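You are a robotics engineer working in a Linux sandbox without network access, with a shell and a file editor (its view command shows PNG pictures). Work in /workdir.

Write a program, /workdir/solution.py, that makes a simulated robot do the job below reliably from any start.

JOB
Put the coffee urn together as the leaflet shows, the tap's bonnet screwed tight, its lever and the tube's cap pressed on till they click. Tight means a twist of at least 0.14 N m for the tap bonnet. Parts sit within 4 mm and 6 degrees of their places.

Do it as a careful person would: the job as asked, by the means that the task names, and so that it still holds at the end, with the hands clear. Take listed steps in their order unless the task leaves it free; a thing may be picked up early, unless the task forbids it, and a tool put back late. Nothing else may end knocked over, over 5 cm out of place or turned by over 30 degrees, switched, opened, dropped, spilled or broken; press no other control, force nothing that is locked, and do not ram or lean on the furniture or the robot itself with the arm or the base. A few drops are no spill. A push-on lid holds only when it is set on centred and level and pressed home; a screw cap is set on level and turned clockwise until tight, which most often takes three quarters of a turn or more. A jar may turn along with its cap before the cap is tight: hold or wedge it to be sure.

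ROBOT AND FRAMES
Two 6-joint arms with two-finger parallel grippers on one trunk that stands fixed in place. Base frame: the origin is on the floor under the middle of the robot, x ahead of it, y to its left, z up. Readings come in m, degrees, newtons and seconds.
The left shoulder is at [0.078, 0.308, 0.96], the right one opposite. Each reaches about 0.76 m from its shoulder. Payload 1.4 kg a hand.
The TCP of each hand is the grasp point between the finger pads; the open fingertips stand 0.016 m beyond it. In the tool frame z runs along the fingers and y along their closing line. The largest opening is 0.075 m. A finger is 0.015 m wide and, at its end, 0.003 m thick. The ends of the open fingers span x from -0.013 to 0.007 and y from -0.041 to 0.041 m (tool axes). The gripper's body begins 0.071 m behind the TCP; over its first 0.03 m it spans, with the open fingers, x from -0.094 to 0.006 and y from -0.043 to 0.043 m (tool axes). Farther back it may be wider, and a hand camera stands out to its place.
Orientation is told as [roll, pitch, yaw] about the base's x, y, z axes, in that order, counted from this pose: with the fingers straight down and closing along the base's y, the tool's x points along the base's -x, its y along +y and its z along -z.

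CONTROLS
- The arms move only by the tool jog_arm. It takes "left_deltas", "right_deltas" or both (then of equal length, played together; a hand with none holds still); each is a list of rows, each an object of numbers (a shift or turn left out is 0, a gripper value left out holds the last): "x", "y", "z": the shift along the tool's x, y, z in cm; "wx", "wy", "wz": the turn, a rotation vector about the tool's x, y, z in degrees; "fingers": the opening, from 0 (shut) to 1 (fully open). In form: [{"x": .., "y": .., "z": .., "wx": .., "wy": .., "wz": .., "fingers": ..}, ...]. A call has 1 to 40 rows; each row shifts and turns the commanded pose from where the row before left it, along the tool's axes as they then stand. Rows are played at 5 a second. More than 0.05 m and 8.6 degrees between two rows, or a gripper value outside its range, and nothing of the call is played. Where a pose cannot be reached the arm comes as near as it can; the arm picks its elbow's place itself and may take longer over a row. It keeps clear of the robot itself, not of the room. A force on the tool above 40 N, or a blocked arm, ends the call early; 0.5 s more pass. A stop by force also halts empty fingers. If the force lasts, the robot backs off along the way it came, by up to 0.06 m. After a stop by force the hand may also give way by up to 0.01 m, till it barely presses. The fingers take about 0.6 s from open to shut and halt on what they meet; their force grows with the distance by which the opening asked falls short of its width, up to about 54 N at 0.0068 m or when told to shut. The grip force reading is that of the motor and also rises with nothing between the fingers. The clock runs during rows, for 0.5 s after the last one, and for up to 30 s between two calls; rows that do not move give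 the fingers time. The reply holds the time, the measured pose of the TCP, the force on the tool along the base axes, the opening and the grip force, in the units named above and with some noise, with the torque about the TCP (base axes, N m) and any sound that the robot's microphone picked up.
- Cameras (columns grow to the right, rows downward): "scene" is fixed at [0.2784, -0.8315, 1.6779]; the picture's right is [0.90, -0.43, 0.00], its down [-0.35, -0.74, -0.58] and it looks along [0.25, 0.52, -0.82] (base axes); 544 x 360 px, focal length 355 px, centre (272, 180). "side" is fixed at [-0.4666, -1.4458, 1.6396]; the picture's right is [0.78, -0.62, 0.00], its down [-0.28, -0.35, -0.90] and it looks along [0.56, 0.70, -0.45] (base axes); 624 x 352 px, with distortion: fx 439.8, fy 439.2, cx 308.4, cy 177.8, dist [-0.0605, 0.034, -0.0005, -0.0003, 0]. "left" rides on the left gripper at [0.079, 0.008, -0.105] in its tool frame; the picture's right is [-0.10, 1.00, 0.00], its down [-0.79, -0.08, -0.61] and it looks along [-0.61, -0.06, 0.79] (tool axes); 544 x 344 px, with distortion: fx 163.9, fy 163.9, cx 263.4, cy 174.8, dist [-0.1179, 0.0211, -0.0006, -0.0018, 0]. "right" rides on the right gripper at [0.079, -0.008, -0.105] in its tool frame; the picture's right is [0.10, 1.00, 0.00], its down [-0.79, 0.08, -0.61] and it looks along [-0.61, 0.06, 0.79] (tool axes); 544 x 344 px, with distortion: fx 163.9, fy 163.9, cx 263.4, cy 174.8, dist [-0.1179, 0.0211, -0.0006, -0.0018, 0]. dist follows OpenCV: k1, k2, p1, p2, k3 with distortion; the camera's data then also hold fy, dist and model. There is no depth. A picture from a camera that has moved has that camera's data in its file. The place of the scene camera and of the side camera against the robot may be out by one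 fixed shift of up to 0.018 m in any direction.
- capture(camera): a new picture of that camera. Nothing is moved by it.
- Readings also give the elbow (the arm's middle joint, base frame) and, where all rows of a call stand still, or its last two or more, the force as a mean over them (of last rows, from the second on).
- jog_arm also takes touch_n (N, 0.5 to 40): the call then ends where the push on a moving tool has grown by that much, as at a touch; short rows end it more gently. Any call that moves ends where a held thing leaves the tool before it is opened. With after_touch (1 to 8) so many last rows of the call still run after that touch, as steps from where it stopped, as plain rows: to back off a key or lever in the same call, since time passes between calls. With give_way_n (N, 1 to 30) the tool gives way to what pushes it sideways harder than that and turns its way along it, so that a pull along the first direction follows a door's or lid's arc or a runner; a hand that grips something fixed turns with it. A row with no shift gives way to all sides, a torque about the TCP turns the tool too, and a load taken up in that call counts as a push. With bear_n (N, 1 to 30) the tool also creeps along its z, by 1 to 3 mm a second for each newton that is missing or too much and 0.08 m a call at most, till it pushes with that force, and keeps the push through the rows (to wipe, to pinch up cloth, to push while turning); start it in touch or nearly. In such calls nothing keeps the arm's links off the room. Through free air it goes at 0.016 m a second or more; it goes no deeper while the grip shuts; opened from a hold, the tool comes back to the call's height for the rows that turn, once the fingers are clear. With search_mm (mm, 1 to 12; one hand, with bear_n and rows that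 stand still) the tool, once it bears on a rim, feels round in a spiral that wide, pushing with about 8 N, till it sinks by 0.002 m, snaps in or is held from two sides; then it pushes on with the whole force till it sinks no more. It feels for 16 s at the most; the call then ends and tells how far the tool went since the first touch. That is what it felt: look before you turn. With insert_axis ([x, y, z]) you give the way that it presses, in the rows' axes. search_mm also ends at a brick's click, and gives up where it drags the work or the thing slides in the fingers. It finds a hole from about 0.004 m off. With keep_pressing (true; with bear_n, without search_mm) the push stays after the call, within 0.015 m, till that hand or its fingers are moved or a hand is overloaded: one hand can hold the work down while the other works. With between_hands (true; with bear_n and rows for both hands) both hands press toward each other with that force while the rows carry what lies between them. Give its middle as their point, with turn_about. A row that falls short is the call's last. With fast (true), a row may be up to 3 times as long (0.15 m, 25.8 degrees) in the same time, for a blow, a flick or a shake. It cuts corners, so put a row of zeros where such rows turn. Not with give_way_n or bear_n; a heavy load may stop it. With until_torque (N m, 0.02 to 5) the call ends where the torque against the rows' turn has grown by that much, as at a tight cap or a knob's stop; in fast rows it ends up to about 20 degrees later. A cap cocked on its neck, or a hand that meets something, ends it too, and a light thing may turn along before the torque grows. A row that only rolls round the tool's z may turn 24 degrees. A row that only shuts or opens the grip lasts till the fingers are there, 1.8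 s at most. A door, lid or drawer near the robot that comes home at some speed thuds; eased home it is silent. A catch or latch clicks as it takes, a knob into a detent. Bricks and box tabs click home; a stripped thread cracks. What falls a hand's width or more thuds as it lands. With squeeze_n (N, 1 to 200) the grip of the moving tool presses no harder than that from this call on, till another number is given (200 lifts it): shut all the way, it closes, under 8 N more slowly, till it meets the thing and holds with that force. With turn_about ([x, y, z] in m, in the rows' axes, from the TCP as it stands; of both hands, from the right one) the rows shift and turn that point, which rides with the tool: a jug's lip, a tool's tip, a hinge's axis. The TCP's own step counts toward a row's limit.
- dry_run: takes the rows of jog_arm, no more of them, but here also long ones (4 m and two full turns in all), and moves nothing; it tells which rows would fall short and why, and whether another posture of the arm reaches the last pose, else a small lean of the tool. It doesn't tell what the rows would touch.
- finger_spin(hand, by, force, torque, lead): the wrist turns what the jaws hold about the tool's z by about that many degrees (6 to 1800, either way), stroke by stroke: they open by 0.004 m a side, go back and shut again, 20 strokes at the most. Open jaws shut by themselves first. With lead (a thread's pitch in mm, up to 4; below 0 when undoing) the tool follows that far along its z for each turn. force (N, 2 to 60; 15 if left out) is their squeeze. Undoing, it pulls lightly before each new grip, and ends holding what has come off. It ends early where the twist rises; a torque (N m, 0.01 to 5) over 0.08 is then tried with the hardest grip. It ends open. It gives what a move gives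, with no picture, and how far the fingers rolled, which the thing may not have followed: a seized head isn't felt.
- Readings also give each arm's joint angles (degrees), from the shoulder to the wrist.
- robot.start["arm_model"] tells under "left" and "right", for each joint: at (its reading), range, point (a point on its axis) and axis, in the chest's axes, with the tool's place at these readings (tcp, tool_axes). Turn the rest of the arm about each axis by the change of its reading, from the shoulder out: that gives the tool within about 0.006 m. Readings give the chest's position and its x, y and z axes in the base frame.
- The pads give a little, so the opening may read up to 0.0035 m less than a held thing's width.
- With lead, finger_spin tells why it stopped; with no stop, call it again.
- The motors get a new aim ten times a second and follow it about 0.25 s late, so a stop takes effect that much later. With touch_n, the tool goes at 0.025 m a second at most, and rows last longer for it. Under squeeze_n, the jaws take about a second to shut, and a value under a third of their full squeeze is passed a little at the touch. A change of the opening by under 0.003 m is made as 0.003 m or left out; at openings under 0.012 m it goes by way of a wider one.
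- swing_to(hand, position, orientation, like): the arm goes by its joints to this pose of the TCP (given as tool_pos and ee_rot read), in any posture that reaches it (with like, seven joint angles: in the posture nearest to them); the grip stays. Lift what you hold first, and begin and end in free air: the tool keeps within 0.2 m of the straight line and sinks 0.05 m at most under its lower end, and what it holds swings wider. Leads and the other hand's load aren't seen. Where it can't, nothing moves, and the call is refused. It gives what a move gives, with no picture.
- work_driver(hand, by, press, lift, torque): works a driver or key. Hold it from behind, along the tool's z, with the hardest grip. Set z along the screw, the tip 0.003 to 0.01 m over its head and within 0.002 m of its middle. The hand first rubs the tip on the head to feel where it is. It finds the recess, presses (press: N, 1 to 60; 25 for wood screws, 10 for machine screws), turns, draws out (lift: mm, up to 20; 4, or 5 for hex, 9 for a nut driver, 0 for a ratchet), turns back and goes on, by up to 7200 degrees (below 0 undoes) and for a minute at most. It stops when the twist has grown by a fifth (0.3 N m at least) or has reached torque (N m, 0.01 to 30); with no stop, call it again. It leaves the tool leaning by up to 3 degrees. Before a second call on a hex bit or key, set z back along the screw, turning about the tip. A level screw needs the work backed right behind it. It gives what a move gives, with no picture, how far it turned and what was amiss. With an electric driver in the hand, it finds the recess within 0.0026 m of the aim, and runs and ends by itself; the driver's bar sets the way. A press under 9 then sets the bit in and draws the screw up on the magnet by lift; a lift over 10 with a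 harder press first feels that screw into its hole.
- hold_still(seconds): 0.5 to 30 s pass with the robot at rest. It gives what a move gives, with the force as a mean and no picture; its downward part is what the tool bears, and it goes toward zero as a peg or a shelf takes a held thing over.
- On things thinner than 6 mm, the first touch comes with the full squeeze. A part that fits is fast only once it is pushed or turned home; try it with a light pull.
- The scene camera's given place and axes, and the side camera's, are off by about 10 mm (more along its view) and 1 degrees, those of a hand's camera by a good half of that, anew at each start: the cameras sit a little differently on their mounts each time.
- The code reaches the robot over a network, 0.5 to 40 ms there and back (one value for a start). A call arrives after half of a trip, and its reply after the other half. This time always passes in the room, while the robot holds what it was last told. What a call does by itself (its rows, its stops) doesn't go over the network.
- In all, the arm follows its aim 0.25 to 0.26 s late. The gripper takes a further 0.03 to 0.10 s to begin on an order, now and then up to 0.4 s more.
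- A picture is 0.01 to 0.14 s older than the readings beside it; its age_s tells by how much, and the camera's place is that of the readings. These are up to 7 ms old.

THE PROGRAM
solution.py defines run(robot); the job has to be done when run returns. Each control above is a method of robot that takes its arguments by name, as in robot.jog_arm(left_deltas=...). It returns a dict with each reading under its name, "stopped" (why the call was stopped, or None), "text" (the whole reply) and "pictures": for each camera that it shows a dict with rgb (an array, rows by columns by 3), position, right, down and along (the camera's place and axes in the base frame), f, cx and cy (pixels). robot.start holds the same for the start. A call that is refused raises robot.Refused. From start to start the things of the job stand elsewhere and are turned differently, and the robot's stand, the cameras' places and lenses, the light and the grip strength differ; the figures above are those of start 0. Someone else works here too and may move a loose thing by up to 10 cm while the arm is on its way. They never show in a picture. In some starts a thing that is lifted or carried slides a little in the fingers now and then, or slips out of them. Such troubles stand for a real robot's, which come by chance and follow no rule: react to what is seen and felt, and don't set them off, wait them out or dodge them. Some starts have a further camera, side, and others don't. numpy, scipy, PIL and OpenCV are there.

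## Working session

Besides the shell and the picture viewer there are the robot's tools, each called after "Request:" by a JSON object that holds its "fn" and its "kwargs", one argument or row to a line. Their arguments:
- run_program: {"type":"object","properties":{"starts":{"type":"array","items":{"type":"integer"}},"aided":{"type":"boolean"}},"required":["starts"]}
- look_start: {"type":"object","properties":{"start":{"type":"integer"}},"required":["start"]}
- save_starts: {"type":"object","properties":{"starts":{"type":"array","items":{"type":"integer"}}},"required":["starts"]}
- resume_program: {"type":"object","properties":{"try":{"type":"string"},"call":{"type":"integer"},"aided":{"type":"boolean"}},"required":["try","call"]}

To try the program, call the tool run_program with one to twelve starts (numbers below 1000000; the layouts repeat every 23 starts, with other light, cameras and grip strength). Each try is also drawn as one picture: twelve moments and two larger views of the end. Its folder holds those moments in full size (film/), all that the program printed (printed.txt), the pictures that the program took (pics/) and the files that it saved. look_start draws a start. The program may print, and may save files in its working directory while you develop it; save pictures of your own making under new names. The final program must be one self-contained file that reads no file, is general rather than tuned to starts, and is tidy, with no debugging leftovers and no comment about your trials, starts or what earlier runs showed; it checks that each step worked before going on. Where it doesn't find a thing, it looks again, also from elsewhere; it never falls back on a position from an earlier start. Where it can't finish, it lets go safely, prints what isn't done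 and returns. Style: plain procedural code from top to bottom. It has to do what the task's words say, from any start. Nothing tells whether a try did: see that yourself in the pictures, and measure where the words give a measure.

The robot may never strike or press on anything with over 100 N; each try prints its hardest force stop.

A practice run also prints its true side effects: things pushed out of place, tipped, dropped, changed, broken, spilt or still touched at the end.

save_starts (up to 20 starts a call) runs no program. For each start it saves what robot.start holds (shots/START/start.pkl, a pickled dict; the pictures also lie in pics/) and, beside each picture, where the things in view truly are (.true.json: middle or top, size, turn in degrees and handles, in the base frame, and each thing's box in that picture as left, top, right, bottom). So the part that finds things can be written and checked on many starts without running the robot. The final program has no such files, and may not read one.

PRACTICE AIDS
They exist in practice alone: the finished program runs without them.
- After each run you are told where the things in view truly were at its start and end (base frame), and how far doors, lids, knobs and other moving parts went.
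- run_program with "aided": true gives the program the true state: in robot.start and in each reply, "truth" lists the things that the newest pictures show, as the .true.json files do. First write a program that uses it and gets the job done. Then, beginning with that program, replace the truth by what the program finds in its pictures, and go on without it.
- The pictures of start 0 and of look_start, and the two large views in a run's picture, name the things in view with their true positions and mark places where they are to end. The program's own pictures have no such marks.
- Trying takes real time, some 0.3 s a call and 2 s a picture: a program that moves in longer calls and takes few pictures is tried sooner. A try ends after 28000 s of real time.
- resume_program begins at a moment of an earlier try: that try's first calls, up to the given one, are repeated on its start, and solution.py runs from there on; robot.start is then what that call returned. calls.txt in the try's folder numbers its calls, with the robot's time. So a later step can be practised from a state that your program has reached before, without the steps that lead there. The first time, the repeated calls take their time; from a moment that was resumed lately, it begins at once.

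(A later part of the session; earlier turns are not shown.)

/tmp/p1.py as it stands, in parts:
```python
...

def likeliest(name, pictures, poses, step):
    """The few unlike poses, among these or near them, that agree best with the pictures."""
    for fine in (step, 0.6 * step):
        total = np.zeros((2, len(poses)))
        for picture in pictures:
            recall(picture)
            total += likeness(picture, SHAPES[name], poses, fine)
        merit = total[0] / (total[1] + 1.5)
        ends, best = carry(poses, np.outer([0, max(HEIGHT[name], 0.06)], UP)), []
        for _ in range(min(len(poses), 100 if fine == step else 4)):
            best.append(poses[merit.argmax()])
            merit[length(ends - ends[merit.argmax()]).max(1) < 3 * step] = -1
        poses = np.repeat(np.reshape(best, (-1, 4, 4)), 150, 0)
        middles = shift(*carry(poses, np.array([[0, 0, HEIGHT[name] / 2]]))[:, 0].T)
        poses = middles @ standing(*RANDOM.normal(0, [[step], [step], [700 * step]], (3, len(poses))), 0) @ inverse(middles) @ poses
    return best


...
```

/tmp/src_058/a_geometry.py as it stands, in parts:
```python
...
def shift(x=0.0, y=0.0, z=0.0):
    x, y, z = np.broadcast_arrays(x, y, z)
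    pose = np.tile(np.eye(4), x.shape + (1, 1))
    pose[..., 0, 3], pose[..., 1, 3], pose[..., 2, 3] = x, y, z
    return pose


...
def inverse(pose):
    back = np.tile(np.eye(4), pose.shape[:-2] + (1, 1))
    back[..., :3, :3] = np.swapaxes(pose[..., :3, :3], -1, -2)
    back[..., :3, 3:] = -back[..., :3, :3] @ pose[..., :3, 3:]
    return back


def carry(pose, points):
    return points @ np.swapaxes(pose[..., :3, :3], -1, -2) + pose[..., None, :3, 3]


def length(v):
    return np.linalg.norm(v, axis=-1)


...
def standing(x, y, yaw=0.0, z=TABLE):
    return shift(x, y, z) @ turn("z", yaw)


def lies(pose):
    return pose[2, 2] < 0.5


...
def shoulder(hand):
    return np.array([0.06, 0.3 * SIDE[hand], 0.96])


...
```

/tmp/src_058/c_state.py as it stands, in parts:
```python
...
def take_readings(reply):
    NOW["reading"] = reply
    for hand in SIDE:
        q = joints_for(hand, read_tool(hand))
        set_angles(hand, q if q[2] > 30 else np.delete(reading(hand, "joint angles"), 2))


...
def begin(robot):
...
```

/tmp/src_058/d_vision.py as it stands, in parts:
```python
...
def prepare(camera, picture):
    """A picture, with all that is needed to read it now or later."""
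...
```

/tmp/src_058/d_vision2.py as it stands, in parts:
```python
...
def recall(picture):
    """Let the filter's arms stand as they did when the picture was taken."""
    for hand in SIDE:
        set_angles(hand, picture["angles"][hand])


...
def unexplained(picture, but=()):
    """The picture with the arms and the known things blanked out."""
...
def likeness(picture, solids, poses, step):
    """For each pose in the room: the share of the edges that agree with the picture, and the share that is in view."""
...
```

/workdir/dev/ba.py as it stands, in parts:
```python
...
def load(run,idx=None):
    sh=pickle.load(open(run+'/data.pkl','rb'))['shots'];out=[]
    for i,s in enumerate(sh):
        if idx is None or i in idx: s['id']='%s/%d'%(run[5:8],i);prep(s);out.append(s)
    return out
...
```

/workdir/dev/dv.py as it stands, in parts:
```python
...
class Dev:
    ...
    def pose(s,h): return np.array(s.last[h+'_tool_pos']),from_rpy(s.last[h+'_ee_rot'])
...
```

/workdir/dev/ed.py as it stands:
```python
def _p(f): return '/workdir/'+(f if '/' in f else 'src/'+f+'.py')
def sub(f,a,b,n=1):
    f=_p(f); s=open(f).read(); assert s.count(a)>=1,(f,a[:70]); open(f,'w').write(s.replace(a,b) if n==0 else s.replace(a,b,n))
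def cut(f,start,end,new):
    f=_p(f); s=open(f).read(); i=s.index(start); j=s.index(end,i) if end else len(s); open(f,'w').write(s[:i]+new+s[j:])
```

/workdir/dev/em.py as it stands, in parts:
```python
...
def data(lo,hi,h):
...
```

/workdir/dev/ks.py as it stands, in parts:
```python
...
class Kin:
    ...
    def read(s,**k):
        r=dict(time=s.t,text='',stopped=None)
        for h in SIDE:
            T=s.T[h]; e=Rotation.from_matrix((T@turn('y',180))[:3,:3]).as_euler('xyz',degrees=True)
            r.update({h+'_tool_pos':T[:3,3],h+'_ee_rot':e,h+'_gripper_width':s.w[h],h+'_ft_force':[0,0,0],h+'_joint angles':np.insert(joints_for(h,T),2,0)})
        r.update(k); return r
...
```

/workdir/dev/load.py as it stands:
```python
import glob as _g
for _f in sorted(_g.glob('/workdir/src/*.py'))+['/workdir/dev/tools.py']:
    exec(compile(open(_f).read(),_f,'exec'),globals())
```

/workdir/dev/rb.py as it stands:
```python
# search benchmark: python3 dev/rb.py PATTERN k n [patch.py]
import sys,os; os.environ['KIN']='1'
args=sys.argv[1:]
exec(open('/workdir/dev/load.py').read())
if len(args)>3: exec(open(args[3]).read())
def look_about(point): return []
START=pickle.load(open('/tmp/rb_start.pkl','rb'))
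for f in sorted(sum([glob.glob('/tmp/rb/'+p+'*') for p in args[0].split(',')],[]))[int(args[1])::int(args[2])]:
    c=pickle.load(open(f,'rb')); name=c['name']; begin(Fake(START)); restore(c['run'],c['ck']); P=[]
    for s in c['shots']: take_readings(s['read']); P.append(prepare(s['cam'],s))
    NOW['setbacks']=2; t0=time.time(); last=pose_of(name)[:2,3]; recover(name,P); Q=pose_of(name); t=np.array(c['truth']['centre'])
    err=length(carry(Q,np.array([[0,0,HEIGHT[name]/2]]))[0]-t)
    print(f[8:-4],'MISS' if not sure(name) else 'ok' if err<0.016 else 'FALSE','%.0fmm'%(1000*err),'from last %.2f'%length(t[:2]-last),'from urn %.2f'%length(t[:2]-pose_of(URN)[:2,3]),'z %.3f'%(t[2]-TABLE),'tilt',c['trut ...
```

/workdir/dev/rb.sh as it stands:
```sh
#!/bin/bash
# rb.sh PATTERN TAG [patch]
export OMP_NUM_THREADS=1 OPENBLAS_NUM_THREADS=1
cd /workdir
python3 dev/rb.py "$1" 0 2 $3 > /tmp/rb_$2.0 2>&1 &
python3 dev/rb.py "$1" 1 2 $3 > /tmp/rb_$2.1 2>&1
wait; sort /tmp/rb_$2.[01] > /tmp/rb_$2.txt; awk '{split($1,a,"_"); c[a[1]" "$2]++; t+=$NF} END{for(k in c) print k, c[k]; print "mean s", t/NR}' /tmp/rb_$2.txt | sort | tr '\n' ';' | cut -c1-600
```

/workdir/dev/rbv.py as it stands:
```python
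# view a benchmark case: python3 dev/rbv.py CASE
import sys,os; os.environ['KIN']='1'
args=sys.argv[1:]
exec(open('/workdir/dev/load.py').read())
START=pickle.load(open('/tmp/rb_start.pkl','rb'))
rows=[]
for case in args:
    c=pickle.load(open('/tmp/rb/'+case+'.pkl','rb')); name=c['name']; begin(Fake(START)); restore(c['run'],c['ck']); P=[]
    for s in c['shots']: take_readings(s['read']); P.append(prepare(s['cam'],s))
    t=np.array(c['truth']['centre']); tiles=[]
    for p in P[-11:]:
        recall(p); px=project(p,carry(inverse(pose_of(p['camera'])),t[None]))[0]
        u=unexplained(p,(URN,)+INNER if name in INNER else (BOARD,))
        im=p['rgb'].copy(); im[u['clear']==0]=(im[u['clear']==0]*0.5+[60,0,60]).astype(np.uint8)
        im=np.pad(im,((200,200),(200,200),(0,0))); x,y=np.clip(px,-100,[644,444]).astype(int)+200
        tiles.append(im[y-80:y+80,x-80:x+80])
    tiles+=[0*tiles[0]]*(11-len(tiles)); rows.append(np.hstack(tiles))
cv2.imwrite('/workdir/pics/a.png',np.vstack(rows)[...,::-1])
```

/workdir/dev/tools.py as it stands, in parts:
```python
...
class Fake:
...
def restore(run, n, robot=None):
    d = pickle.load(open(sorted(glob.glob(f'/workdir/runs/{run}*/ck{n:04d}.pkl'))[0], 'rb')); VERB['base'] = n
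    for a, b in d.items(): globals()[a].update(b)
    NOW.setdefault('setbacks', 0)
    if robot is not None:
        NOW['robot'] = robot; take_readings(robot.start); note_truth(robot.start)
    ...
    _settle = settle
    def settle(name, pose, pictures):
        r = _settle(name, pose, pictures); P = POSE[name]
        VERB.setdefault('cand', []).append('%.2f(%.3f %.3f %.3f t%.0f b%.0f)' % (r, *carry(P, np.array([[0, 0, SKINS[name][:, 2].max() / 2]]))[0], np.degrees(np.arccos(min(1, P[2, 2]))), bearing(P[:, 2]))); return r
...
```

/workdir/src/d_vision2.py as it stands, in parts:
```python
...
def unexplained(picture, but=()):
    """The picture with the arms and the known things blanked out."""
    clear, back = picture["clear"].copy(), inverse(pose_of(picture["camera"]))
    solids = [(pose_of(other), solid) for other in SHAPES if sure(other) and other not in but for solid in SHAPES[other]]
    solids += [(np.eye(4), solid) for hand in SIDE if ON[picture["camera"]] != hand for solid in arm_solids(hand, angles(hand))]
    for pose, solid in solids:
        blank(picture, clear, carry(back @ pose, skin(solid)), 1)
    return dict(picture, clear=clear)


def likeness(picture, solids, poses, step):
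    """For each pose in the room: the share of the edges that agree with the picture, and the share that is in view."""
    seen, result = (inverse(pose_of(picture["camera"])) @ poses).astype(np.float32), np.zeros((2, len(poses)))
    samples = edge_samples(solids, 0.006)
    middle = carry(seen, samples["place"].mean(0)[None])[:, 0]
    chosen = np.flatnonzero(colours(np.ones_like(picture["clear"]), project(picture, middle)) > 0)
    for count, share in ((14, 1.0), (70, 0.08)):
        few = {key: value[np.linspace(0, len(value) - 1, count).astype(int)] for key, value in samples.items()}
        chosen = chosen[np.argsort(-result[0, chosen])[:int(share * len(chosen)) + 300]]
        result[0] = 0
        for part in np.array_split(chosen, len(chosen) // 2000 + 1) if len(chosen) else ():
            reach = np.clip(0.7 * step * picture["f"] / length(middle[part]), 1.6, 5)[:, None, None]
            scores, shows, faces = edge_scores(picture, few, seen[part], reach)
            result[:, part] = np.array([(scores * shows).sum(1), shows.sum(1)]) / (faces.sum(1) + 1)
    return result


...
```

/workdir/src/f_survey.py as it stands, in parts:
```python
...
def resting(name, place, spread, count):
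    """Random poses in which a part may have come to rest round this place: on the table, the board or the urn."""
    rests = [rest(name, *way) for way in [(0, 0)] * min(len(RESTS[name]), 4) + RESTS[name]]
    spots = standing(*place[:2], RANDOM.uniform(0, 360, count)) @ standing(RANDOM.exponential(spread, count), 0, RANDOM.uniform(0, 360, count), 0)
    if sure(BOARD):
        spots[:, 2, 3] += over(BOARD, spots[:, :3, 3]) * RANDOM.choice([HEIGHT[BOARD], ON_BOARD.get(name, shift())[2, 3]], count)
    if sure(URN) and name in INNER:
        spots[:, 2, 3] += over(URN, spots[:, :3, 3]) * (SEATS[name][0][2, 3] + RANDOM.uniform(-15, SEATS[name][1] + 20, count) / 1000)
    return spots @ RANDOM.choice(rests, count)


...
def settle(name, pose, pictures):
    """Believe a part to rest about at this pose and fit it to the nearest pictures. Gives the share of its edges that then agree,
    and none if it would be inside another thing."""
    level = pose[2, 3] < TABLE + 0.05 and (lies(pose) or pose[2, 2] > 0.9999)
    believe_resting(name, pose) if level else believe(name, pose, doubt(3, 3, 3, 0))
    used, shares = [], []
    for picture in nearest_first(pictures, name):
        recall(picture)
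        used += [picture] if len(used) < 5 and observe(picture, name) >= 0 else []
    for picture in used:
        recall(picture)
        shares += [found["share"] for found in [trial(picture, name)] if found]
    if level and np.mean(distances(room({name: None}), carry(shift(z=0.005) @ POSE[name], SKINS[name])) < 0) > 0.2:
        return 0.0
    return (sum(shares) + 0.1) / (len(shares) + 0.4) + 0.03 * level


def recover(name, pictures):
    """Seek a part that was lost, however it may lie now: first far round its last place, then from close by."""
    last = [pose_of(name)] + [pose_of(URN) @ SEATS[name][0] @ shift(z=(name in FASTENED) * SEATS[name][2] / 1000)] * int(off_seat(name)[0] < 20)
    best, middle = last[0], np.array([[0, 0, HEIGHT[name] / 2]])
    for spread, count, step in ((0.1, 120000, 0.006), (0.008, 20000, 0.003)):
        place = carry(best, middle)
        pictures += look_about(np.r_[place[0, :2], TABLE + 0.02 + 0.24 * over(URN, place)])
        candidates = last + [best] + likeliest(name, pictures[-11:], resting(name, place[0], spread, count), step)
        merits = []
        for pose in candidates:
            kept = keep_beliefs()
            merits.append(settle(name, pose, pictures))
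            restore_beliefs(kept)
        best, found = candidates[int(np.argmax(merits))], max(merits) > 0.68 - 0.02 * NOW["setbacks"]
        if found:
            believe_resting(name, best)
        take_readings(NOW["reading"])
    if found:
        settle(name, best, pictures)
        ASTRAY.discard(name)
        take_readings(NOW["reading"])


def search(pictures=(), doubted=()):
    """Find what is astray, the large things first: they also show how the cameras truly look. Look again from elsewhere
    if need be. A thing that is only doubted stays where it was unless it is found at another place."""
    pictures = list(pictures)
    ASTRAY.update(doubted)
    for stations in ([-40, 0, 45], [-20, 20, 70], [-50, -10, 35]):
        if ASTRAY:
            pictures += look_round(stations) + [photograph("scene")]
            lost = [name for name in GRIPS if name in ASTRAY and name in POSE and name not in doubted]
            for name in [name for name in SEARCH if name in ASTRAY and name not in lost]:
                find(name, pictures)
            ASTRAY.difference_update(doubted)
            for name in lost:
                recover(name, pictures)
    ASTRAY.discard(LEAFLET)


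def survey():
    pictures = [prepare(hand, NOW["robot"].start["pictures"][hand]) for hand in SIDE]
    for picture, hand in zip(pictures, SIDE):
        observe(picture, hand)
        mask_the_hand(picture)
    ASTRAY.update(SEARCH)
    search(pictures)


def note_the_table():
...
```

```bash
cd /workdir && cat dev/tools.py | cut -c1-250 | head -120; ls runs/061_start417 | head -30
```

```text
# ---- development helpers (exec'd after the source parts)
import pickle, time
np.set_printoptions(precision=4, suppress=True, linewidth=170)
LOG, SHOTS, TRUTH = [], [], {}
_call = call
def note_truth(r):
    t = r.get('truth')
    if t:
        for x in (t if isinstance(t, list) else t['things']): TRUTH[x['name']] = x
def call(control, **k):
    r = _call(control, **k); note_truth(r)
    LOG.append((len(LOG) + 1, control, k, {a: b for a, b in r.items() if a != 'pictures'}))
    if control == 'capture':
        p = dict(r['pictures'][k['camera']])
        p.update(cam=k['camera'], n=len(LOG), tag=NOW.get('tag', ''), read={a: b for a, b in NOW['reading'].items() if a not in ('pictures', 'truth', 'text', 'arm_model')}, truth=dict(TRUTH), held=dict(HELD), on=dict(ON), bent=dict(BENT), pose={a: b.
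        SHOTS.append(p)
    return r
def shot(cam, tag=''):
    NOW['tag'] = tag; return call('capture', camera=cam)['pictures'][cam]
def true_pose(t):
    c = np.array(t['centre'], float); y = t['yaw']
    if t['name'] == URN:
        y -= 90; c[:2] -= 0.04184 * np.array([np.cos(np.radians(y)), np.sin(np.radians(y))])
    return standing(c[0], c[1], y, t['foot_top_z'][0])
def use_truth():
    for n, t in TRUTH.items():
        if n in SHAPES and n not in HELD.values(): believe(n, true_pose(t), doubt(0.5, 0.2, 0.1, 0.5))
def show(hand, tag=''):
    r = NOW['reading']
    extra = [l for l in r['text'].split('\n') if not l.startswith(('left_', 'right_', 'chest', 'time', 'left joints', 'right joints'))]
    print(len(LOG), tag, 't', r['time'], 'p', reading(hand, 'tool_pos'), 'F', r.get(hand + '_mean force', r[hand + '_ft_force']), 'T', r[hand + '_torque'], 'w', r[hand + '_gripper_width'], r[hand + '_gripper_force'], (r['stopped'] or '')[:60], [e for
def tr(n):
    t = TRUTH[n]; print('   truth', n, true_pose(t)[:3, 3], 'yaw', t['yaw'], 'tilt', t.get('tilt'), t['foot_top_z'])
def experiment(robot, main):
    begin(robot); note_truth(robot.start)
    try: main()
    finally: pickle.dump(dict(log=LOG, shots=SHOTS, start=dict(robot.start)), open('data.pkl', 'wb'))
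CAM0 = {h: np.array(m) for h, m in dict(
    left=[[-0.10, -0.79, -0.61, 0.0794], [1.0, -0.08, -0.06, 0.0068], [0, -0.61, 0.79, -0.1034], [0, 0, 0, 1]],
    right=[[0.10, -0.79, -0.61, 0.080], [1.0, 0.08, 0.06, -0.0067], [0, -0.61, 0.79, -0.105], [0, 0, 0, 1]]).items()}
def rand_view(hand, target, dist, margin=0.035, pitch=(-15, 65), down=(0, 90), n=3000, spread=0.5):
    "a random free pose from which the target is in the clear part of the picture"
    R = RANDOM
    ax = pointing(bearing(target - shoulder(hand)) + R.uniform(-110, 110, n), R.uniform(*pitch, n), R.normal(0, 18, n))
    d = unit(np.c_[R.uniform(-spread, spread, n), R.uniform(-0.7, -0.05, n), np.ones(n)]) * R.uniform(*dist, n)[:, None]
    p = carry(CAM0[hand], d); off = np.einsum('nij,nj->ni', ax[:, :3, :3], p)
    look = np.einsum('nij,nj->ni', ax[:, :3, :3], unit(p - CAM0[hand][:3, 3])); el = np.degrees(np.arcsin(-look[:, 2]))
    ax[:, :3, 3] = target - off; q = joints_for(hand, ax)
    ok = (slack(q) > 3) & (el > down[0]) & (el < down[1]); q = q[ok]
    if len(q): q = q[clearance(hand, q, room(hand), tool_balls(hand)) > margin]
    if not len(q): return None
    q = q[:4]; return q[np.argmin(np.abs(q - angles(hand)).max(1))]
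def visit(hand, target, dist, tag, **k):
    q = rand_view(hand, np.array(target), dist, **k)
    if q is None: print('no view', tag); return
    try: travel(hand, q, 0.03)
    except Trouble as e: print(tag, e); return
    jog(hand, [{}]); shot(hand, tag); use_truth()

def draw(picture, names=None, k=2.0, gamma=0.75):
    im = cv2.resize(np.clip((picture['rgb'] / 255.) ** gamma * 255, 0, 255).astype(np.uint8), None, fx=k, fy=k, interpolation=cv2.INTER_CUBIC)
    hand = ON[picture['camera']]
    for n in (names or [n for n in SHAPES if n in POSE] + ([hand] if hand else [])):
        pose = inverse(pose_of(picture['camera'])) @ pose_of(n)
        S_ = finger_edges(picture['width']) if n in SIDE else edge_samples(SHAPES[n], 3 * max(length(pose[:3, 3]), 0.1) / picture['f'])
        P, _, sh = outline(S_, pose)
        if n not in SIDE: sh = edge_scores(picture, S_, pose, 1)[1] & unhidden(picture, n, S_, pose)
        for u in project(picture, carry(pose, P))[sh]: cv2.circle(im, tuple(((u + .5) * k * 16 - 8).astype(int)), 12, (255, 0, 255), -1, cv2.LINE_AA, 4)
    return im
class Fake:
    class Refused(Exception): pass
    def __init__(s, start): s.start = start
def mont(ims, out='/workdir/pics/a.png', cols=3, scale=1.0, labels=None):
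    import sys; sys.path.insert(0, '/workdir/dev'); import mont as M; M.mont(ims, out, cols, scale, labels)

# ---- overlays, checkpoints
import os
VERB = dict(fit=[], on=True, base=0)
_trial = trial
def trial(picture, name, *a, **k):
    f = _trial(picture, name, *a, **k); VERB.setdefault('all', []).append(f); return f
_observe = observe
def observe(picture, name, *a, **k):
    was = POSE[name].copy() if ON.get(name) in SIDE and name in GRIPS else None
    VERB['all'] = []; r = _observe(picture, name, *a, **k); VERB['pic'] = picture; fs = [f for f in VERB['all'] if f]
    if fs:
        f = ([f for f in fs if f['share'] == r] or fs)[0]
        VERB['fit'].append('%s%s%s %.2f/%d/%.0f' % ('' if r >= SEEN else '!', name.split()[-1], '' if f is fs[0] else '~%.2f' % fs[0]['share'], f['share'], f['count'], f['surprise']))
        if was is not None and f is not fs[0]:
            g = shift(z=GRIPS[name][0] / 1000); T = tool_pose(ON[name]); d = turn('z', 90 - bearing(T[:, 1]))[:3, :3] @ T[:3, :3] @ (POSE[name] @ g - was @ g)[:3, 3]
            VERB['fit'][-1] += '{fw %.1f up %.1f sw %.1f}' % (1000 * d[0], 1000 * d[2], np.degrees(Rotation.from_matrix((POSE[name] @ inverse(was))[:3, :3]).as_rotvec()[1]))
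    return r
def ncall(): return VERB['base'] + len(LOG)
def note(*a):
    with open('notes.txt', 'a') as f: print(ncall(), '%.0fs' % NOW['reading']['time'], *a, file=f)
_look = look
def look(hand, *first, **k):
    VERB['fit'].clear(); r = _look(hand, *first, **k)
    os.makedirs('dbg', exist_ok=True); p = VERB['pic']
    cv2.imwrite('dbg/%04d.png' % ncall(), np.vstack([draw(p), cv2.resize(np.clip((p['rgb'] / 255.) ** .75 * 255, 0, 255).astype(np.uint8), None, fx=2, fy=2, interpolation=cv2.INTER_CUBIC)])[..., ::-1])
    extra = ''
    if URN in TRUTH and 'truth' in NOW['reading'] and TRUTH[URN].get('tilt'): extra = 'URN TILT %s' % TRUTH[URN]['tilt']
    if hand in HELD and HELD[hand] in TRUTH and 'truth' in NOW['reading']:
        n = HELD[hand]; t = TRUTH[n]; P = pose_of(n); mid = carry(P, np.array([[0, 0, SKINS[n][:, 2].max() / 2]]))[0]
        extra += '| held err %s tilt est %.1f true %s' % (np.round(1000 * (np.array(t['centre']) - mid), 1), np.degrees(np.arccos(min(1, P[2, 2]))), t.get('tilt'))
    note('look', hand, ' '.join(VERB['fit']), extra); return r
def checkpoint():
    pickle.dump(dict(NOW={a: b for a, b in NOW.items() if a not in ('robot', 'reading')}, POSE=POSE, ON=ON, BENT=BENT, HELD=HELD, TRUTH=TRUTH, ASTRAY=ASTRAY, DROPPED=DROPPED), open('ck%04d.pkl' % ncall(), 'wb'))
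def restore(run, n, robot=None):
    d = pickle.load(open(sorted(glob.glob(f'/workdir/runs/{run}*/ck{n:04d}.pkl'))[0], 'rb')); VERB['base'] = n
    for a, b in d.items(): globals()[a].update(b)
    NOW.setdefault('setbacks', 0)
    if robot is not None:
        NOW['robot'] = robot; take_readings(robot.start); note_truth(robot.start)
def resume(robot, run, n, main):
    restore(run, n, robot)
    try: main()
    finally: pickle.dump(dict(log=LOG, shots=SHOTS, start=dict(robot.start)), open('data.pkl', 'wb'))
import glob
def rel(name, to=None):
calls.txt
ck0017.pkl
ck0059.pkl
ck0072.pkl
ck0074.pkl
ck0095.pkl
ck0156.pkl
ck0174.pkl
ck0176.pkl
ck0197.pkl
ck0223.pkl
ck0251.pkl
ck0262.pkl
ck0283.pkl
ck0309.pkl
ck0328.pkl
ck0339.pkl
ck0360.pkl
ck0386.pkl
ck0414.pkl
ck0425.pkl
ck0446.pkl
ck0472.pkl
ck0500.pkl
ck0511.pkl
data.pkl
dbg
film
film.png
notes.txt
```

```bash
cd /workdir && python3 - <<'E' 2>&1 | tail -3 | cut -c1-200
import pickle,glob,os
cache={}
for f in sorted(glob.glob('/tmp/rb/*.pkl'),key=lambda f:f.split('_',1)[1]):
    c=pickle.load(open(f,'rb')); run=c['run']
    d=sorted(glob.glob(f'/workdir/runs/{run}*/ck{c["ck"]:04d}.pkl'))[0].rsplit('/',1)[0]
    if d not in cache:
        cache.clear(); D=pickle.load(open(d+'/data.pkl','rb')); k=int(sorted(glob.glob(d+'/ck*'))[0][-8:-4]); cache[d]=(k,[s for s in D['shots'] if s['n']<=k][:7])
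    c['ck0'],c['old']=cache[d]; c['dir']=os.path.basename(d); pickle.dump(c,open(f,'wb'))
print('ok')
E
python3 - <<'E'
s=open('/workdir/dev/rb.py').read()
s=s.replace("begin(Fake(START)); restore(c['run'],c['ck']); P=[]","begin(Fake(START)); ASTRAY.clear(); HELD.clear(); restore(c['dir']+'/../'+c['dir'],c['ck0']); B=[]\n    for s in c['old']: take_readings(s['read']); B.append(unexplained(prepare(s['cam'],s)))\n    restore(c['dir'],c['ck']); P=[]; NOW['bare']=B")
open('/workdir/dev/rb.py','w').write(s)
s=open('/workdir/dev/tools.py').read()
s=s.replace("sorted(glob.glob(f'/workdir/runs/{run}*/ck{n:04d}.pkl'))[0]","(glob.glob(f'/workdir/runs/{run}/ck{n:04d}.pkl') + sorted(glob.glob(f'/workdir/runs/{run}*/ck{n:04d}.pkl')))[0]")
open('/workdir/dev/tools.py','w').write(s)
s=open('/tmp/p1.py').read()
s=s.replace('''def likeliest(name''','''def support(name, pictures, poses, step):
    """How well the part would agree with the pictures at each of these poses."""
    total = np.zeros((2, len(poses)))
    for picture in pictures:
        recall(picture)
        total += likeness(picture, SHAPES[name], poses, step)
    return total[0] / (total[1] + 1.5)


def likeliest(name''').replace('''        total = np.zeros((2, len(poses)))
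        for picture in pictures:
            recall(picture)
            total += likeness(picture, SHAPES[name], poses, fine)
        merit = total[0] / (total[1] + 1.5)
''','''        merit = support(name, pictures, poses, fine) - np.maximum(support(name, NOW["bare"], poses, fine), 0)
''')
open('/tmp/p2.py','w').write(s)
E
(timeout 560 dev/rb.sh "stem" p2 /tmp/p2.py; grep -v " ok " /tmp/rb_p2.txt | cut -c1-120 ) 2>&1 | head -50
```

```text
ok
mean s 15.2941;stem FALSE 2;stem MISS 7;stem ok 25;
stem_048_start28_264 MISS 82mm from last 0.07 from urn 0.01 z 0.143 tilt 49 16s
stem_048_start28_302 MISS 82mm from last 0.07 from urn 0.01 z 0.143 tilt 49 16s
stem_060_start400_331 MISS 97mm from last 0.08 from urn 0.06 z 0.157 tilt 0 12s
stem_060_start400_371 MISS 97mm from last 0.08 from urn 0.06 z 0.157 tilt 0 15s
stem_060_start407_729 FALSE 251mm from last 0.03 from urn 0.02 z 0.142 tilt 50 16s
stem_060_start407_810 FALSE 312mm from last 0.22 from urn 0.02 z 0.143 tilt 49 18s
stem_060_start407_868 MISS 277mm from last 0.33 from urn 0.02 z 0.143 tilt 49 18s
stem_060_start411_545 MISS 59mm from last 0.03 from urn 0.02 z 0.147 tilt 24 15s
stem_060_start411_583 MISS 59mm from last 0.03 from urn 0.02 z 0.147 tilt 24 16s
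```

```bash
cd /workdir && cp -r src /tmp/src_061 && (dev/rb.sh "tube,plate,cap,basket,lid,bonnet,plunger,lever,spring" base2; echo) 2>&1 | head
```

```text
basket MISS 3;basket ok 11;bonnet ok 9;cap MISS 2;cap ok 15;lever ok 6;lid FALSE 2;lid MISS 1;lid ok 8;mean s 7.2193;plate ok 18;plunger MISS 2;plunger ok 5;spring MISS 5;tube MISS 2;tube ok 25;
```

```bash
cd /workdir && cat src/j_main.py src/g_handle.py | cut -c1-210
```

```text
# ---------------------------------------------------------------- the job

def parts_left():
    return [name for name in SEATS if ON.get(name) != URN]


def swap_ends(name):
    """Take the part's other end for its top."""
    swap, change = shift(z=HEIGHT[name]) @ turn("x", 180), np.eye(6 * len(SLOTS))
    change[SLOT[name], SLOT[name]] = adjoint(inverse(swap))
    POSE[name], NOW["doubt"] = POSE[name] @ swap, change @ NOW["doubt"] @ change.T


def move_for(hand, name):
    """Move a part to a place from where this hand can put it in. False if there is no way."""
    return set_aside(name, [hand], suits=lambda place: best_hold(hand, name, place)["both"] > 0.6)


def fetch(name):
    """Take a part so that it can be put in. If no hand can do both, first move the part or the urn."""
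    fussy = 0
    for _ in range(9):
        if not sure(name):
            raise Trouble(f"the {name} is not found")
        if name in (SPRING, GLASS) and lies(pose_of(name)) and all(best_hold(hand, name)["both"] < 0.5 for hand in SIDE):
            swap_ends(name)
        options = {hand: best_hold(hand, name) for hand in SIDE}
        both, taker = (max(SIDE, key=lambda hand: options[hand][key]) for key in ("both", "taking"))
        if options[both]["both"] > 0.3:
            return take(both, name, options[both]["hold"])
        if options[taker]["taking"] < 0.5 and (name == LID and stroke_lid_near() or make_room(parts_left())):
            continue
        putters = sorted(SIDE, key=lambda hand: -options[hand]["putting"] - 0.2 * (hand == taker))
        if not any(options[hand]["putting"] > 0.5 and move_for(hand, name) for hand in putters):
            fussy = min(fussy + 1, 3)
            bring_urn_near(parts_left(), fussy)
    raise Trouble(f"the {name} cannot be taken so that it goes in")


def put_away(hand):
    set_down(hand, free_places(HELD[hand], [hand]))


def next_step():
    """Go on from whatever state the work is in, till the next part is in."""
    name = parts_left()[0]
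    for hand in list(HELD):
        check_hold(hand)
    take_stock()
    if name not in FASTENED and sure(name) and ON[name] is None and seated(name):
        return hand_over(name, URN)
    for hand in list(HELD):
        if HELD[hand] != name or not NOW["urn is near"]:
            put_away(hand)
    if not NOW["urn is near"]:
        bring_urn_near(parts_left())
        NOW["urn is near"] = True
    if not HELD:
        fetch(name)
    if not put_in(ON[name]):
        if name in (BONNET, CAP) and name in DROPPED:
            swap_ends(name)
        if name != GLASS:
            put_away(ON[name])
        raise Trouble(f"the {name} did not go in")


def attempt(step, *arguments):
    """False if the step ends in trouble."""
    try:
        step(*arguments)
    except (Trouble, ValueError) as trouble:
        print("Setback:", trouble)
        return False
    return True


def run(robot):
    begin(robot)
    NOW.update({"urn is near": False, "setbacks": 0})
    attempt(survey)
    while parts_left() and NOW["setbacks"] < 8:
        NOW["setbacks"] = 0 if attempt(next_step) else NOW["setbacks"] + 1
    for hand in list(HELD):
        attempt(put_away, hand)
    for hand in SIDE:
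        attempt(park, hand, 45)
    print(f"Not done: the urn still lacks the {', '.join(parts_left())}." if parts_left() else "The urn is put together.")


# ---------------------------------------------------------------- taking hold

# Where the pads hold a thing: height on its axis, its width there, how far beyond the TCP (mm); and the squeeze (N).
GRIPS = {PLUNGER: (48, 9.2, 9, 40), SPRING: (11.5, 16.6, 11, 50), BONNET: (11.5, 42.5, 11, 40), LEVER: (11, 19.4, 11, 50), GLASS: (169, 12, 10, 45),
         CAP: (16, 29.2, 8, 50), STEM: (181, 9.8, 7, 50), BASKET: (62, 18, 7, 50), SPREADER: (13.5, 31.5, 12, 40), LID: (41, 35, 9, 50)}
LOWER_GRIPS = {GLASS: [125, 88], STEM: [140, 80, 45]}   # where else a long thing may be held once it has fallen over
PITCHES, HEADINGS = np.r_[0:50:5, 50:65:2.5, 65:81:5], np.arange(0.0, 360, 10)


def all_holds(name, pose):
    """The tool's poses in the axes of a thing that it holds, by pitch and heading.
    A thing that lies may be taken from either end; the fingertips stay off the table."""
    height, _, beyond, _ = GRIPS[name]
    heights, pitches = ([height] + LOWER_GRIPS.get(name, []), np.r_[-135:-20:5, 25:136:5]) if lies(pose) else ([height], PITCHES)
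    holds = pointing(HEADINGS[None, :], pitches[:, None]) @ shift(0.002, 0, -beyond / 1000)
    tools = np.concatenate([pose @ shift(z=height / 1000) @ holds for height in heights])
    tips = carry(tools, np.array([[-0.005, 0, 0.016], [0.004, 0, 0.016]]))[..., 2].min(-1)
    return inverse(pose) @ shift(z=np.maximum(carry(pose, SKINS[name])[:, 2].min() + 0.001 - tips, 0)) @ tools


def gape(name):
    """The opening with which the fingers go round a thing."""
    return GRIPS[name][1] / 1000 + 0.016


def backed(tool, distance):
    """The tool drawn back square to its closing line, half along the fingers and half upward."""
    return tool @ shift(*np.moveaxis(distance * unit(tool[..., 2, :3] * [1, 0, 1] - [0, 0, 1]), -1, 0))


def ease(hand, tools, solids, width):
    """How comfortably the arm passes through each row of tool poses: up to 2, below 0 where its margins are short, and -1 where it has none."""
    q = aim(hand, tools)
    joints = slack(q).min(-1)
    merit, able = np.full(joints.shape, -1.0), joints > 0
    if able.any():
        balls = hand_balls(width)
        far = length(balls[:, :3]) > 0.045 + width / 4
        body, tips = (clearance(hand, q[able].reshape(-1, 6), solids, b).reshape(-1, q.shape[-2]).min(1) for b in (balls[far], balls[~far]))
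        twist = (np.abs(q[able][:, 0, 4] - 90) + np.abs(q[able][:, 0, 5])) / 1000
        short = np.clip(np.min([joints[able] / 3, body / 0.004, tips / 0.001], 0), 0, 1) - 1
        merit[able] = np.where(short < 0, short, np.minimum(joints[able] / 25, 1) + np.minimum(body / 0.025, 1) - twist)
    return merit


def ease_of_taking(hand, name, pose, holds, away=()):
    """For a thing that stands at this pose, perhaps with some others thought away."""
    tools, solids = pose @ holds, room({name: pose, **dict.fromkeys(away)})
    return ease(hand, np.stack([tools, shift(z=0.035) @ tools, backed(tools, 0.045)], -3), solids, gape(name))


def varied(merit):
    """After a setback, chance has a say among the good choices."""
    return merit + (merit > 0.5) * RANDOM.uniform(0, 0.15 * NOW["setbacks"], merit.shape)


def approach(hand, name, hold, width):
    """Go, looking twice on the way, till the open fingers stand round a thing."""
    def goal():
        return pose_of(name) @ hold

    park(OTHER[hand], 45)
    set_fingers(hand, width)
    views = aim(hand, np.array([backed(goal(), far) @ turn("y", -more) for far in (0.13, 0.1, 0.07) for more in (0, 15)] + [backed(goal(), 0.045)]))
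    travel(hand, views[np.argmax(np.minimum(clearance(hand, views, room(), tool_balls(hand)), 0.02))])
    expect(hand, name)
    travel(hand, aim(hand, backed(goal(), 0.04)), 0.01)
    expect(hand, name)
    glide(hand, backed(goal(), 0.008))
    glide(hand, goal())


def seat_in_fingers(hand, name):
    """The pads have centred the thing and set it square to their closing line."""
    hand_over(name, hand)
    HELD[hand], height = name, (inverse(POSE[name]) @ shift(-0.002, 0, GRIPS[name][2] / 1000))[2, 3]
    closing = POSE[name][1, :3]
    lean = unit(np.cross(UP, closing))
    centred = POSE[name] @ shift(z=height) @ nudge(np.r_[0, 0, 0, -closing[2] * lean]) @ shift(z=-height)
    centred[1, 3] = 0
    fixed = np.array([np.r_[closing, 0, 0, 0] / 0.0002, np.r_[0, 0, 0, lean] / 0.005])
    add_doubt(name, doubt(0.5, 0.5, 1, 0) + 400 * np.linalg.pinv(fixed.T @ fixed))
    correct(hand, name, centred, fixed.T @ fixed)


def holding(hand):
    return abs(1000 * opening(hand) - GRIPS[HELD[hand]][1] + 1) < 4


def check_hold(hand):
    """If the thing has slipped out, it is to be sought below the hand."""
    if not holding(hand):
        name = HELD[hand]
        ASTRAY.add(name)
        DROPPED.add(name)
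        believe(name, upright(pose_of(name)), doubt(20, 0.3, 0.1, 0))
        let_go(hand, None)
        raise Trouble(f"the {name} has slipped out of the {hand} hand")


def take(hand, name, hold):
    approach(hand, name, hold, gape(name))
    set_fingers(hand, 0, squeeze_n=GRIPS[name][3])
    seat_in_fingers(hand, name)
    check_hold(hand)
    glide(hand, shift(z=0.035) @ tool_pose(hand), 0.012)
    check_hold(hand)
    look(hand, name)


def let_go(hand, carrier):
    name = HELD.pop(hand)
    hand_over(name, carrier)
    set_fingers(hand, gape(name))
    slide(hand, backed(tool_pose(hand), 0.045))


def upright(pose):
    return standing(pose[0, 3], pose[1, 3], bearing(pose[:, 0]))


def place_for(hand, places):
    """The first of these poses for the held thing that suits the hold, turned as suits best, and from how high it has to be let go."""
    name, solids = HELD[hand], room()
    for drop in (0, 0.008, 0.02, 0.04):
        for place in places:
            poses = place @ turn("z", HEADINGS)
            tools = shift(z=drop) @ poses @ inverse(POSE[name])
            merit = varied(ease(hand, np.stack([tools, shift(z=0.035) @ tools, backed(tools, 0.045)], -3), solids, gape(name)))
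            merit[distances(solids, carry(shift(z=0.012) @ poses, SKINS[name])).min(1) < 0.01] = -1
            if merit.max() > 0.5:
                return poses[merit.argmax()], drop
    raise Trouble(f"there is no free place for the {name}")


def set_down(hand, places):
    name, (pose, drop) = HELD[hand], place_for(hand, places)
    travel(hand, aim(hand, shift(z=drop + 0.035) @ pose @ inverse(POSE[name])))
    check_hold(hand)
    look(hand, name)
    glide(hand, shift(z=drop + 0.008) @ pose @ inverse(POSE[name]))
    lower(hand, shift(z=drop - 0.002) @ pose @ inverse(POSE[name]))
    let_go(hand, None)
    believe_resting(name, pose)
    expect(hand, name)


def free_places(name, hands, keep_off=()):
    """Poses on the table for a thing, the best first: far from all others and from the balls to keep off, and handy for these hands.
    It stands (but the sight tube is too slender), or else it lies across the last of these arms."""
    radius = length(SKINS[name][:, :2]).max()
    spots = standing(*np.mgrid[0:1:0.02, -1:1:0.02].reshape(2, -1))
    reach = np.array([length(spots[:, :2, 3] - shoulder(hand)[:2]) for hand in hands])
    usable = (on_table(spots[:, :3, 3]) > min(radius - 0.01, 0.045)) & (reach.min(0) > 0.27) & (reach.max(0) < 0.62)
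    spots, reach = spots[usable], reach[:, usable]
    axis = spots[:, None, :3, 3] + UP * np.array([0.01, 0.06, 0.11])[:, None]
    others = solids_of({other: pose for other, pose in placed_things().items() if other != name})
    gap = distances(others, axis).min(1)
    for ball in keep_off:
        gap = np.minimum(gap, length(axis - ball[:3]).min(1) - ball[3])
    gap -= max(radius + 0.012, 0.04)
    order = np.argsort(np.abs(reach - 0.44).max(0) - 4 * np.minimum(gap, 0.05))
    spots = spots[order[gap[order] > 0]]
    lying = [spot @ turn("z", bearing(spot[:3, 3] - shoulder(hands[-1])) + across) @ rest(name, *RESTS[name][0])
             for spot in spots[:120:4] for across in (-100, 100)]
    return list(spots[:40]) * (name != GLASS) + lying * (name not in WIDE)


def set_aside(name, also_for=(), keep_off=(), suits=lambda place: True):
    """Move a thing to a free place that suits, where these hands can take it too. False if there is no way."""
    holds = all_holds(name, pose_of(name))
    for hand in (nearer_hand(name), OTHER[nearer_hand(name)]):
        taking, places = ease_of_taking(hand, name, pose_of(name), holds), free_places(name, [hand, *also_for], keep_off)
        for k, place in enumerate(places if taking.max() > 0 else ()):
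            merit = varied(np.minimum(taking, ease_of_taking(hand, name, place, holds).max(1, keepdims=True)) + 0.1 * taking)
            if merit.max() > 0.5 and suits(place):
                take(hand, name, holds.reshape(-1, 4, 4)[merit.argmax()])
                set_down(hand, places[k:])
                return True
    return False


def nearer_hand(name):
    return min(SIDE, key=lambda hand: length(pose_of(name)[:3, 3] - shoulder(hand)))


def stroke_lid_near():
    """Stroke the lid a little toward the nearer hand: the fingertips catch at the foot of its dome. False if there is no way."""
    pose, hand = pose_of(LID), nearer_hand(LID)
    way = unit((shoulder(hand) - pose[:3, 3]) * [1, 1, 0])
    headings, pitches = np.reshape(np.meshgrid(np.arange(-30, 31, 10), PITCHES), (2, -1))
    holds = turn("z", bearing(way) - bearing(pose[:, 0])) @ shift(0.07, 0, 0.021) @ pointing(180 + headings, pitches) @ shift(-0.004, 0, -0.016)
    merit = ease_of_taking(hand, LID, pose, holds) - (pitches + np.abs(headings)) / 200
    if merit.max() < 0 or distances(room({LID: None}), carry(shift(*(0.015 * way + 0.012 * UP)) @ pose, SKINS[LID])).min() < 0.005:
        return False
    approach(hand, LID, holds[merit.argmax()], 0.014)
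    lower(hand, shift(z=-0.007) @ tool_pose(hand))
    tow(hand, shift(*np.linspace(0 * way, 0.045 * way, 9).T) @ tool_pose(hand), -13)
    believe(LID, shift(*0.008 * way) @ pose_of(LID), doubt(5, 0.3, 0.1, 0))
    glide(hand, backed(tool_pose(hand), 0.07))
    expect(hand, LID)
    return True
```

```bash
cd /workdir && python3 - <<'E'
exec(open('/workdir/dev/ed.py').read())
cut('f_survey','def likeliest(name','def settle(name','''def rests_freely(poses):
    """Which poses are those of a part that lies or stands on the table or the board, and leans on nothing."""
    return (poses[..., 2, 3] < TABLE + 0.05) & ((poses[..., 2, 2] < 0.01) | (poses[..., 2, 2] > 0.9999))


def support(name, pictures, poses, step):
    """How well the part would agree with the pictures at each of these poses."""
    agree, view = sum((likeness(picture, SHAPES[name], poses, step) for picture in pictures), np.zeros((2, len(poses))))
    return agree / (view + 1.5)


def likeliest(name, pictures, poses, step):
    """The few unlike poses, among these or near them, that agree best with the pictures. Edges that were there from the start don't count."""
    for fineness, count in ((step, 100), (0.6 * step, 4)):
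        merit = support(name, pictures, poses, fineness) - np.maximum(support(name, NOW["bare"], poses, fineness), 0)
        ends, best = carry(poses, np.outer([0, max(HEIGHT[name], 0.06)], UP)), []
        for _ in range(count):
            best.append(poses[merit.argmax()])
            merit[length(ends - ends[merit.argmax()]).max(1) < 3 * step] = -9
        poses = np.repeat(best, 150, 0)
        middles = shift(*(poses @ shift(z=HEIGHT[name] / 2))[:, :3, 3].T)
        poses = middles @ standing(*RANDOM.normal(0, [[step], [step], [700 * step]], (3, len(poses))), 0) @ inverse(middles) @ poses
    return best


''')
sub('f_survey','''    return spots @ RANDOM.choice(rests, count)
''','''    return (spots @ RANDOM.choice(rests, count))[np.min([length(spots[:, :2, 3] - shoulder(hand)[:2]) for hand in SIDE], 0) < 0.85]
''')
sub('f_survey','''Random poses in which a part may have come to rest round this place: on the table''','''Random poses within reach in which a part may have come to rest round this place: on the table''')
sub('f_survey','''    level = pose[2, 3] < TABLE + 0.05 and (lies(pose) or pose[2, 2] > 0.9999)
''','''    level = rests_freely(pose)
''')
sub('f_survey','''        candidates = last + [best] + likeliest(name, pictures[-11:], resting(name, place[0], spread, count), step)
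        merits = []
''','''        poses, candidates, merits = resting(name, place[0], spread, count), last + [best], []
        for chosen, props in ((poses[rests_freely(poses)], ()), (poses[~rests_freely(poses)], (URN,) + INNER)):
            rest_of = [unexplained(picture, props if name in INNER else (BOARD,)) for picture in pictures[-11:]]
            candidates += likeliest(name, rest_of, chosen, step) if len(chosen) else []
''')
sub('f_survey','''    ASTRAY.update(SEARCH)
    search(pictures)
''','''    ASTRAY.update(SEARCH)
    NOW["bare"] = [unexplained(picture) for picture in search(pictures)[-7:]]
    take_readings(NOW["reading"])
''')
sub('f_survey','''    ASTRAY.discard(LEAFLET)
''','''    ASTRAY.discard(LEAFLET)
    return pictures
''')
sub('f_survey','''unless it is found at another place."""''','''unless it is found at another place. Gives the pictures."""''')
sub('d_vision2','''    """The picture with the arms and the known things blanked out."""
''','''    """The picture with the arms and the known things blanked out."""
    recall(picture)
''')
sub('d_vision2','''and the share that is in view."""
''','''and the share that is in view."""
    recall(picture)
''')
sub('d_vision2','''    for picture in pictures:
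        recall(picture)
        maps =''','''    for picture in pictures:
        maps =''')
sub('j_main','''"urn is near": False, "setbacks": 0}''','''"urn is near": False, "setbacks": 0, "bare": []}''')
E
grep -n "unexplained\|likeness" src/*.py dev/tools.py dev/k*.py | cut -c1-160; grep -n "urn is near" dev/*.py | cut -c1-200
(dev/rb.sh "tube,plate,cap,basket,lid,bonnet,plunger,lever,spring" new2; echo) 2>&1 | head
```

```text
src/d_vision2.py:42:def unexplained(picture, but=()):
src/d_vision2.py:53:def likeness(picture, solids, poses, step):
src/d_vision2.py:80:        maps[:, free] = likeness(unexplained(picture), solids, poses, step)
src/f_survey.py:188:    agree, view = sum((likeness(picture, SHAPES[name], poses, step) for picture in pictures), np.zeros((2, len(poses))))
src/f_survey.py:232:            rest_of = [unexplained(picture, props if name in INNER else (BOARD,)) for picture in pictures[-11:]]
src/f_survey.py:272:    NOW["bare"] = [unexplained(picture) for picture in search(pictures)[-7:]]
dev/kl.py:12:    f=f'/tmp/kl_{s}.pkl'; robot=setup(s); NOW.update({'urn is near':True,'setbacks':0})
dev/kl.py:14:        bring_urn_near(parts_left()); pickle.dump((POSE,ON),open(f,'wb')); robot=setup(s); NOW.update({'urn is near':True,'setbacks':0})
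dev/sv2.py:6:    NOW.update({"urn is near": False, "setbacks": 0})
dev/sv2.py:19:    NOW.update({"urn is near": False, "setbacks": 0}); take_readings(d['start'])
dev/sv3.py:22:    NOW.update({"urn is near": False, "setbacks": 0}); take_readings(d['start'])
Still running in the background as job /tmp/bash_jobs.1000/7bef319c26bc (pid 17780).
```

```bash
cd /workdir && tail -2 /tmp/bash_jobs.1000/7bef319c26bc/stdout | cut -c1-400; grep -v " ok " /tmp/rb_new2.txt | cut -c1-110; echo; grep -v " ok " /tmp/rb_base2.txt | cut -c1-45 | tr '\n' ';'
```

```text
basket MISS 2;basket ok 12;bonnet ok 9;cap FALSE 1;cap MISS 2;cap ok 14;lever ok 6;lid MISS 1;lid ok 10;mean s 14.307;plate ok 18;plunger FALSE 1;plunger MISS 1;plunger ok 5;spring MISS 5;tube MISS 2;tube ok 25;

basket_048_start41_180 MISS 260mm from last 0.01 from urn 0.06 z 0.295 tilt 0 17s
basket_048_start41_217 MISS 260mm from last 0.01 from urn 0.06 z 0.295 tilt 0 16s
cap_048_start16_691 MISS 70mm from last 0.07 from urn 0.31 z 0.019 tilt 90 13s
cap_048_start16_725 MISS 361mm from last 0.07 from urn 0.31 z 0.019 tilt 90 11s
cap_060_start407_330 FALSE 33mm from last 0.04 from urn 0.16 z 0.012 tilt 180 14s
lid_048_start5_662 MISS 56mm from last 0.06 from urn 0.31 z 0.024 tilt 0 20s
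plunger_050_start30_67 FALSE 17mm from last 0.02 from urn 0.45 z 0.022 tilt 138 11s
plunger_050_start30_95 MISS 18mm from last 0.02 from urn 0.45 z 0.022 tilt 138 11s
spring_048_start18_133 MISS 134mm from last 0.13 from urn 0.10 z 0.008 tilt 90 22s
spring_048_start21_172 MISS 80mm from last 0.08 from urn 0.11 z 0.008 tilt 90 17s
spring_048_start21_218 MISS 125mm from last 0.13 from urn 0.11 z 0.008 tilt 90 15s
spring_048_start3_136 MISS 9mm from last 0.01 from urn 0.31 z 0.008 tilt 0 19s
spring_048_start3_173 MISS 9mm from last 0.01 from urn 0.31 z 0.008 tilt 0 12s
tube_048_start16_115 MISS 43mm from last 0.04 from urn 0.00 z 0.068 tilt 90 16s
tube_048_start16_143 MISS 43mm from last 0.04 from urn 0.00 z 0.068 tilt 90 12s

basket_048_start41_180 MISS 260mm from last 0;basket_048_start41_217 MISS 260mm from last 0;basket_060_start407_1027 MISS 487mm from last;cap_048_start16_691 MISS 70mm from last 0.07 ;cap_048_start16_725 MISS 70mm from last 0.07 ;lid_048_start5_662 MISS 56mm from last 0.06 f;lid_060_start400_1397 FALSE 32mm from last 0.;lid_060_start409_623 FALSE 22mm from last 0.0;plunger_050_start30_67 MISS 18mm from last 0.;plunger_050_start30_95 MISS 18mm from last 0.;spring_048_start18_133 MISS 134mm from last 0;spring_048_start21_172 MISS 80mm from last 0.;spring_048_start21_218 MISS 125mm from last 0;spring_048_start3_136 MISS 9mm from last 0.01;spring_048_start3_173 MISS 9mm from last 0.01;tube_048_start16_115 MISS 43mm from last 0.04;tube_048_start16_143 MISS 43mm from last 0.04;
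```

```bash
cd /workdir && sed -i 's/tiles.append(im\[y-80:y+80,x-80:x+80\])/R=int(os.environ.get("R",80)); tiles.append(cv2.resize(im[y-R:y+R,x-R:x+R],(160,160),interpolation=cv2.INTER_CUBIC))/' dev/rbv.py && R=30 python3 dev/rbv.py spring_048_start18_133 spring_048_start21_172 spring_048_start3_136 cap_048_start16_691 cap_060_start407_330 lid_048_start5_662 2>&1 | tail -3
```

```text
(no output)
```

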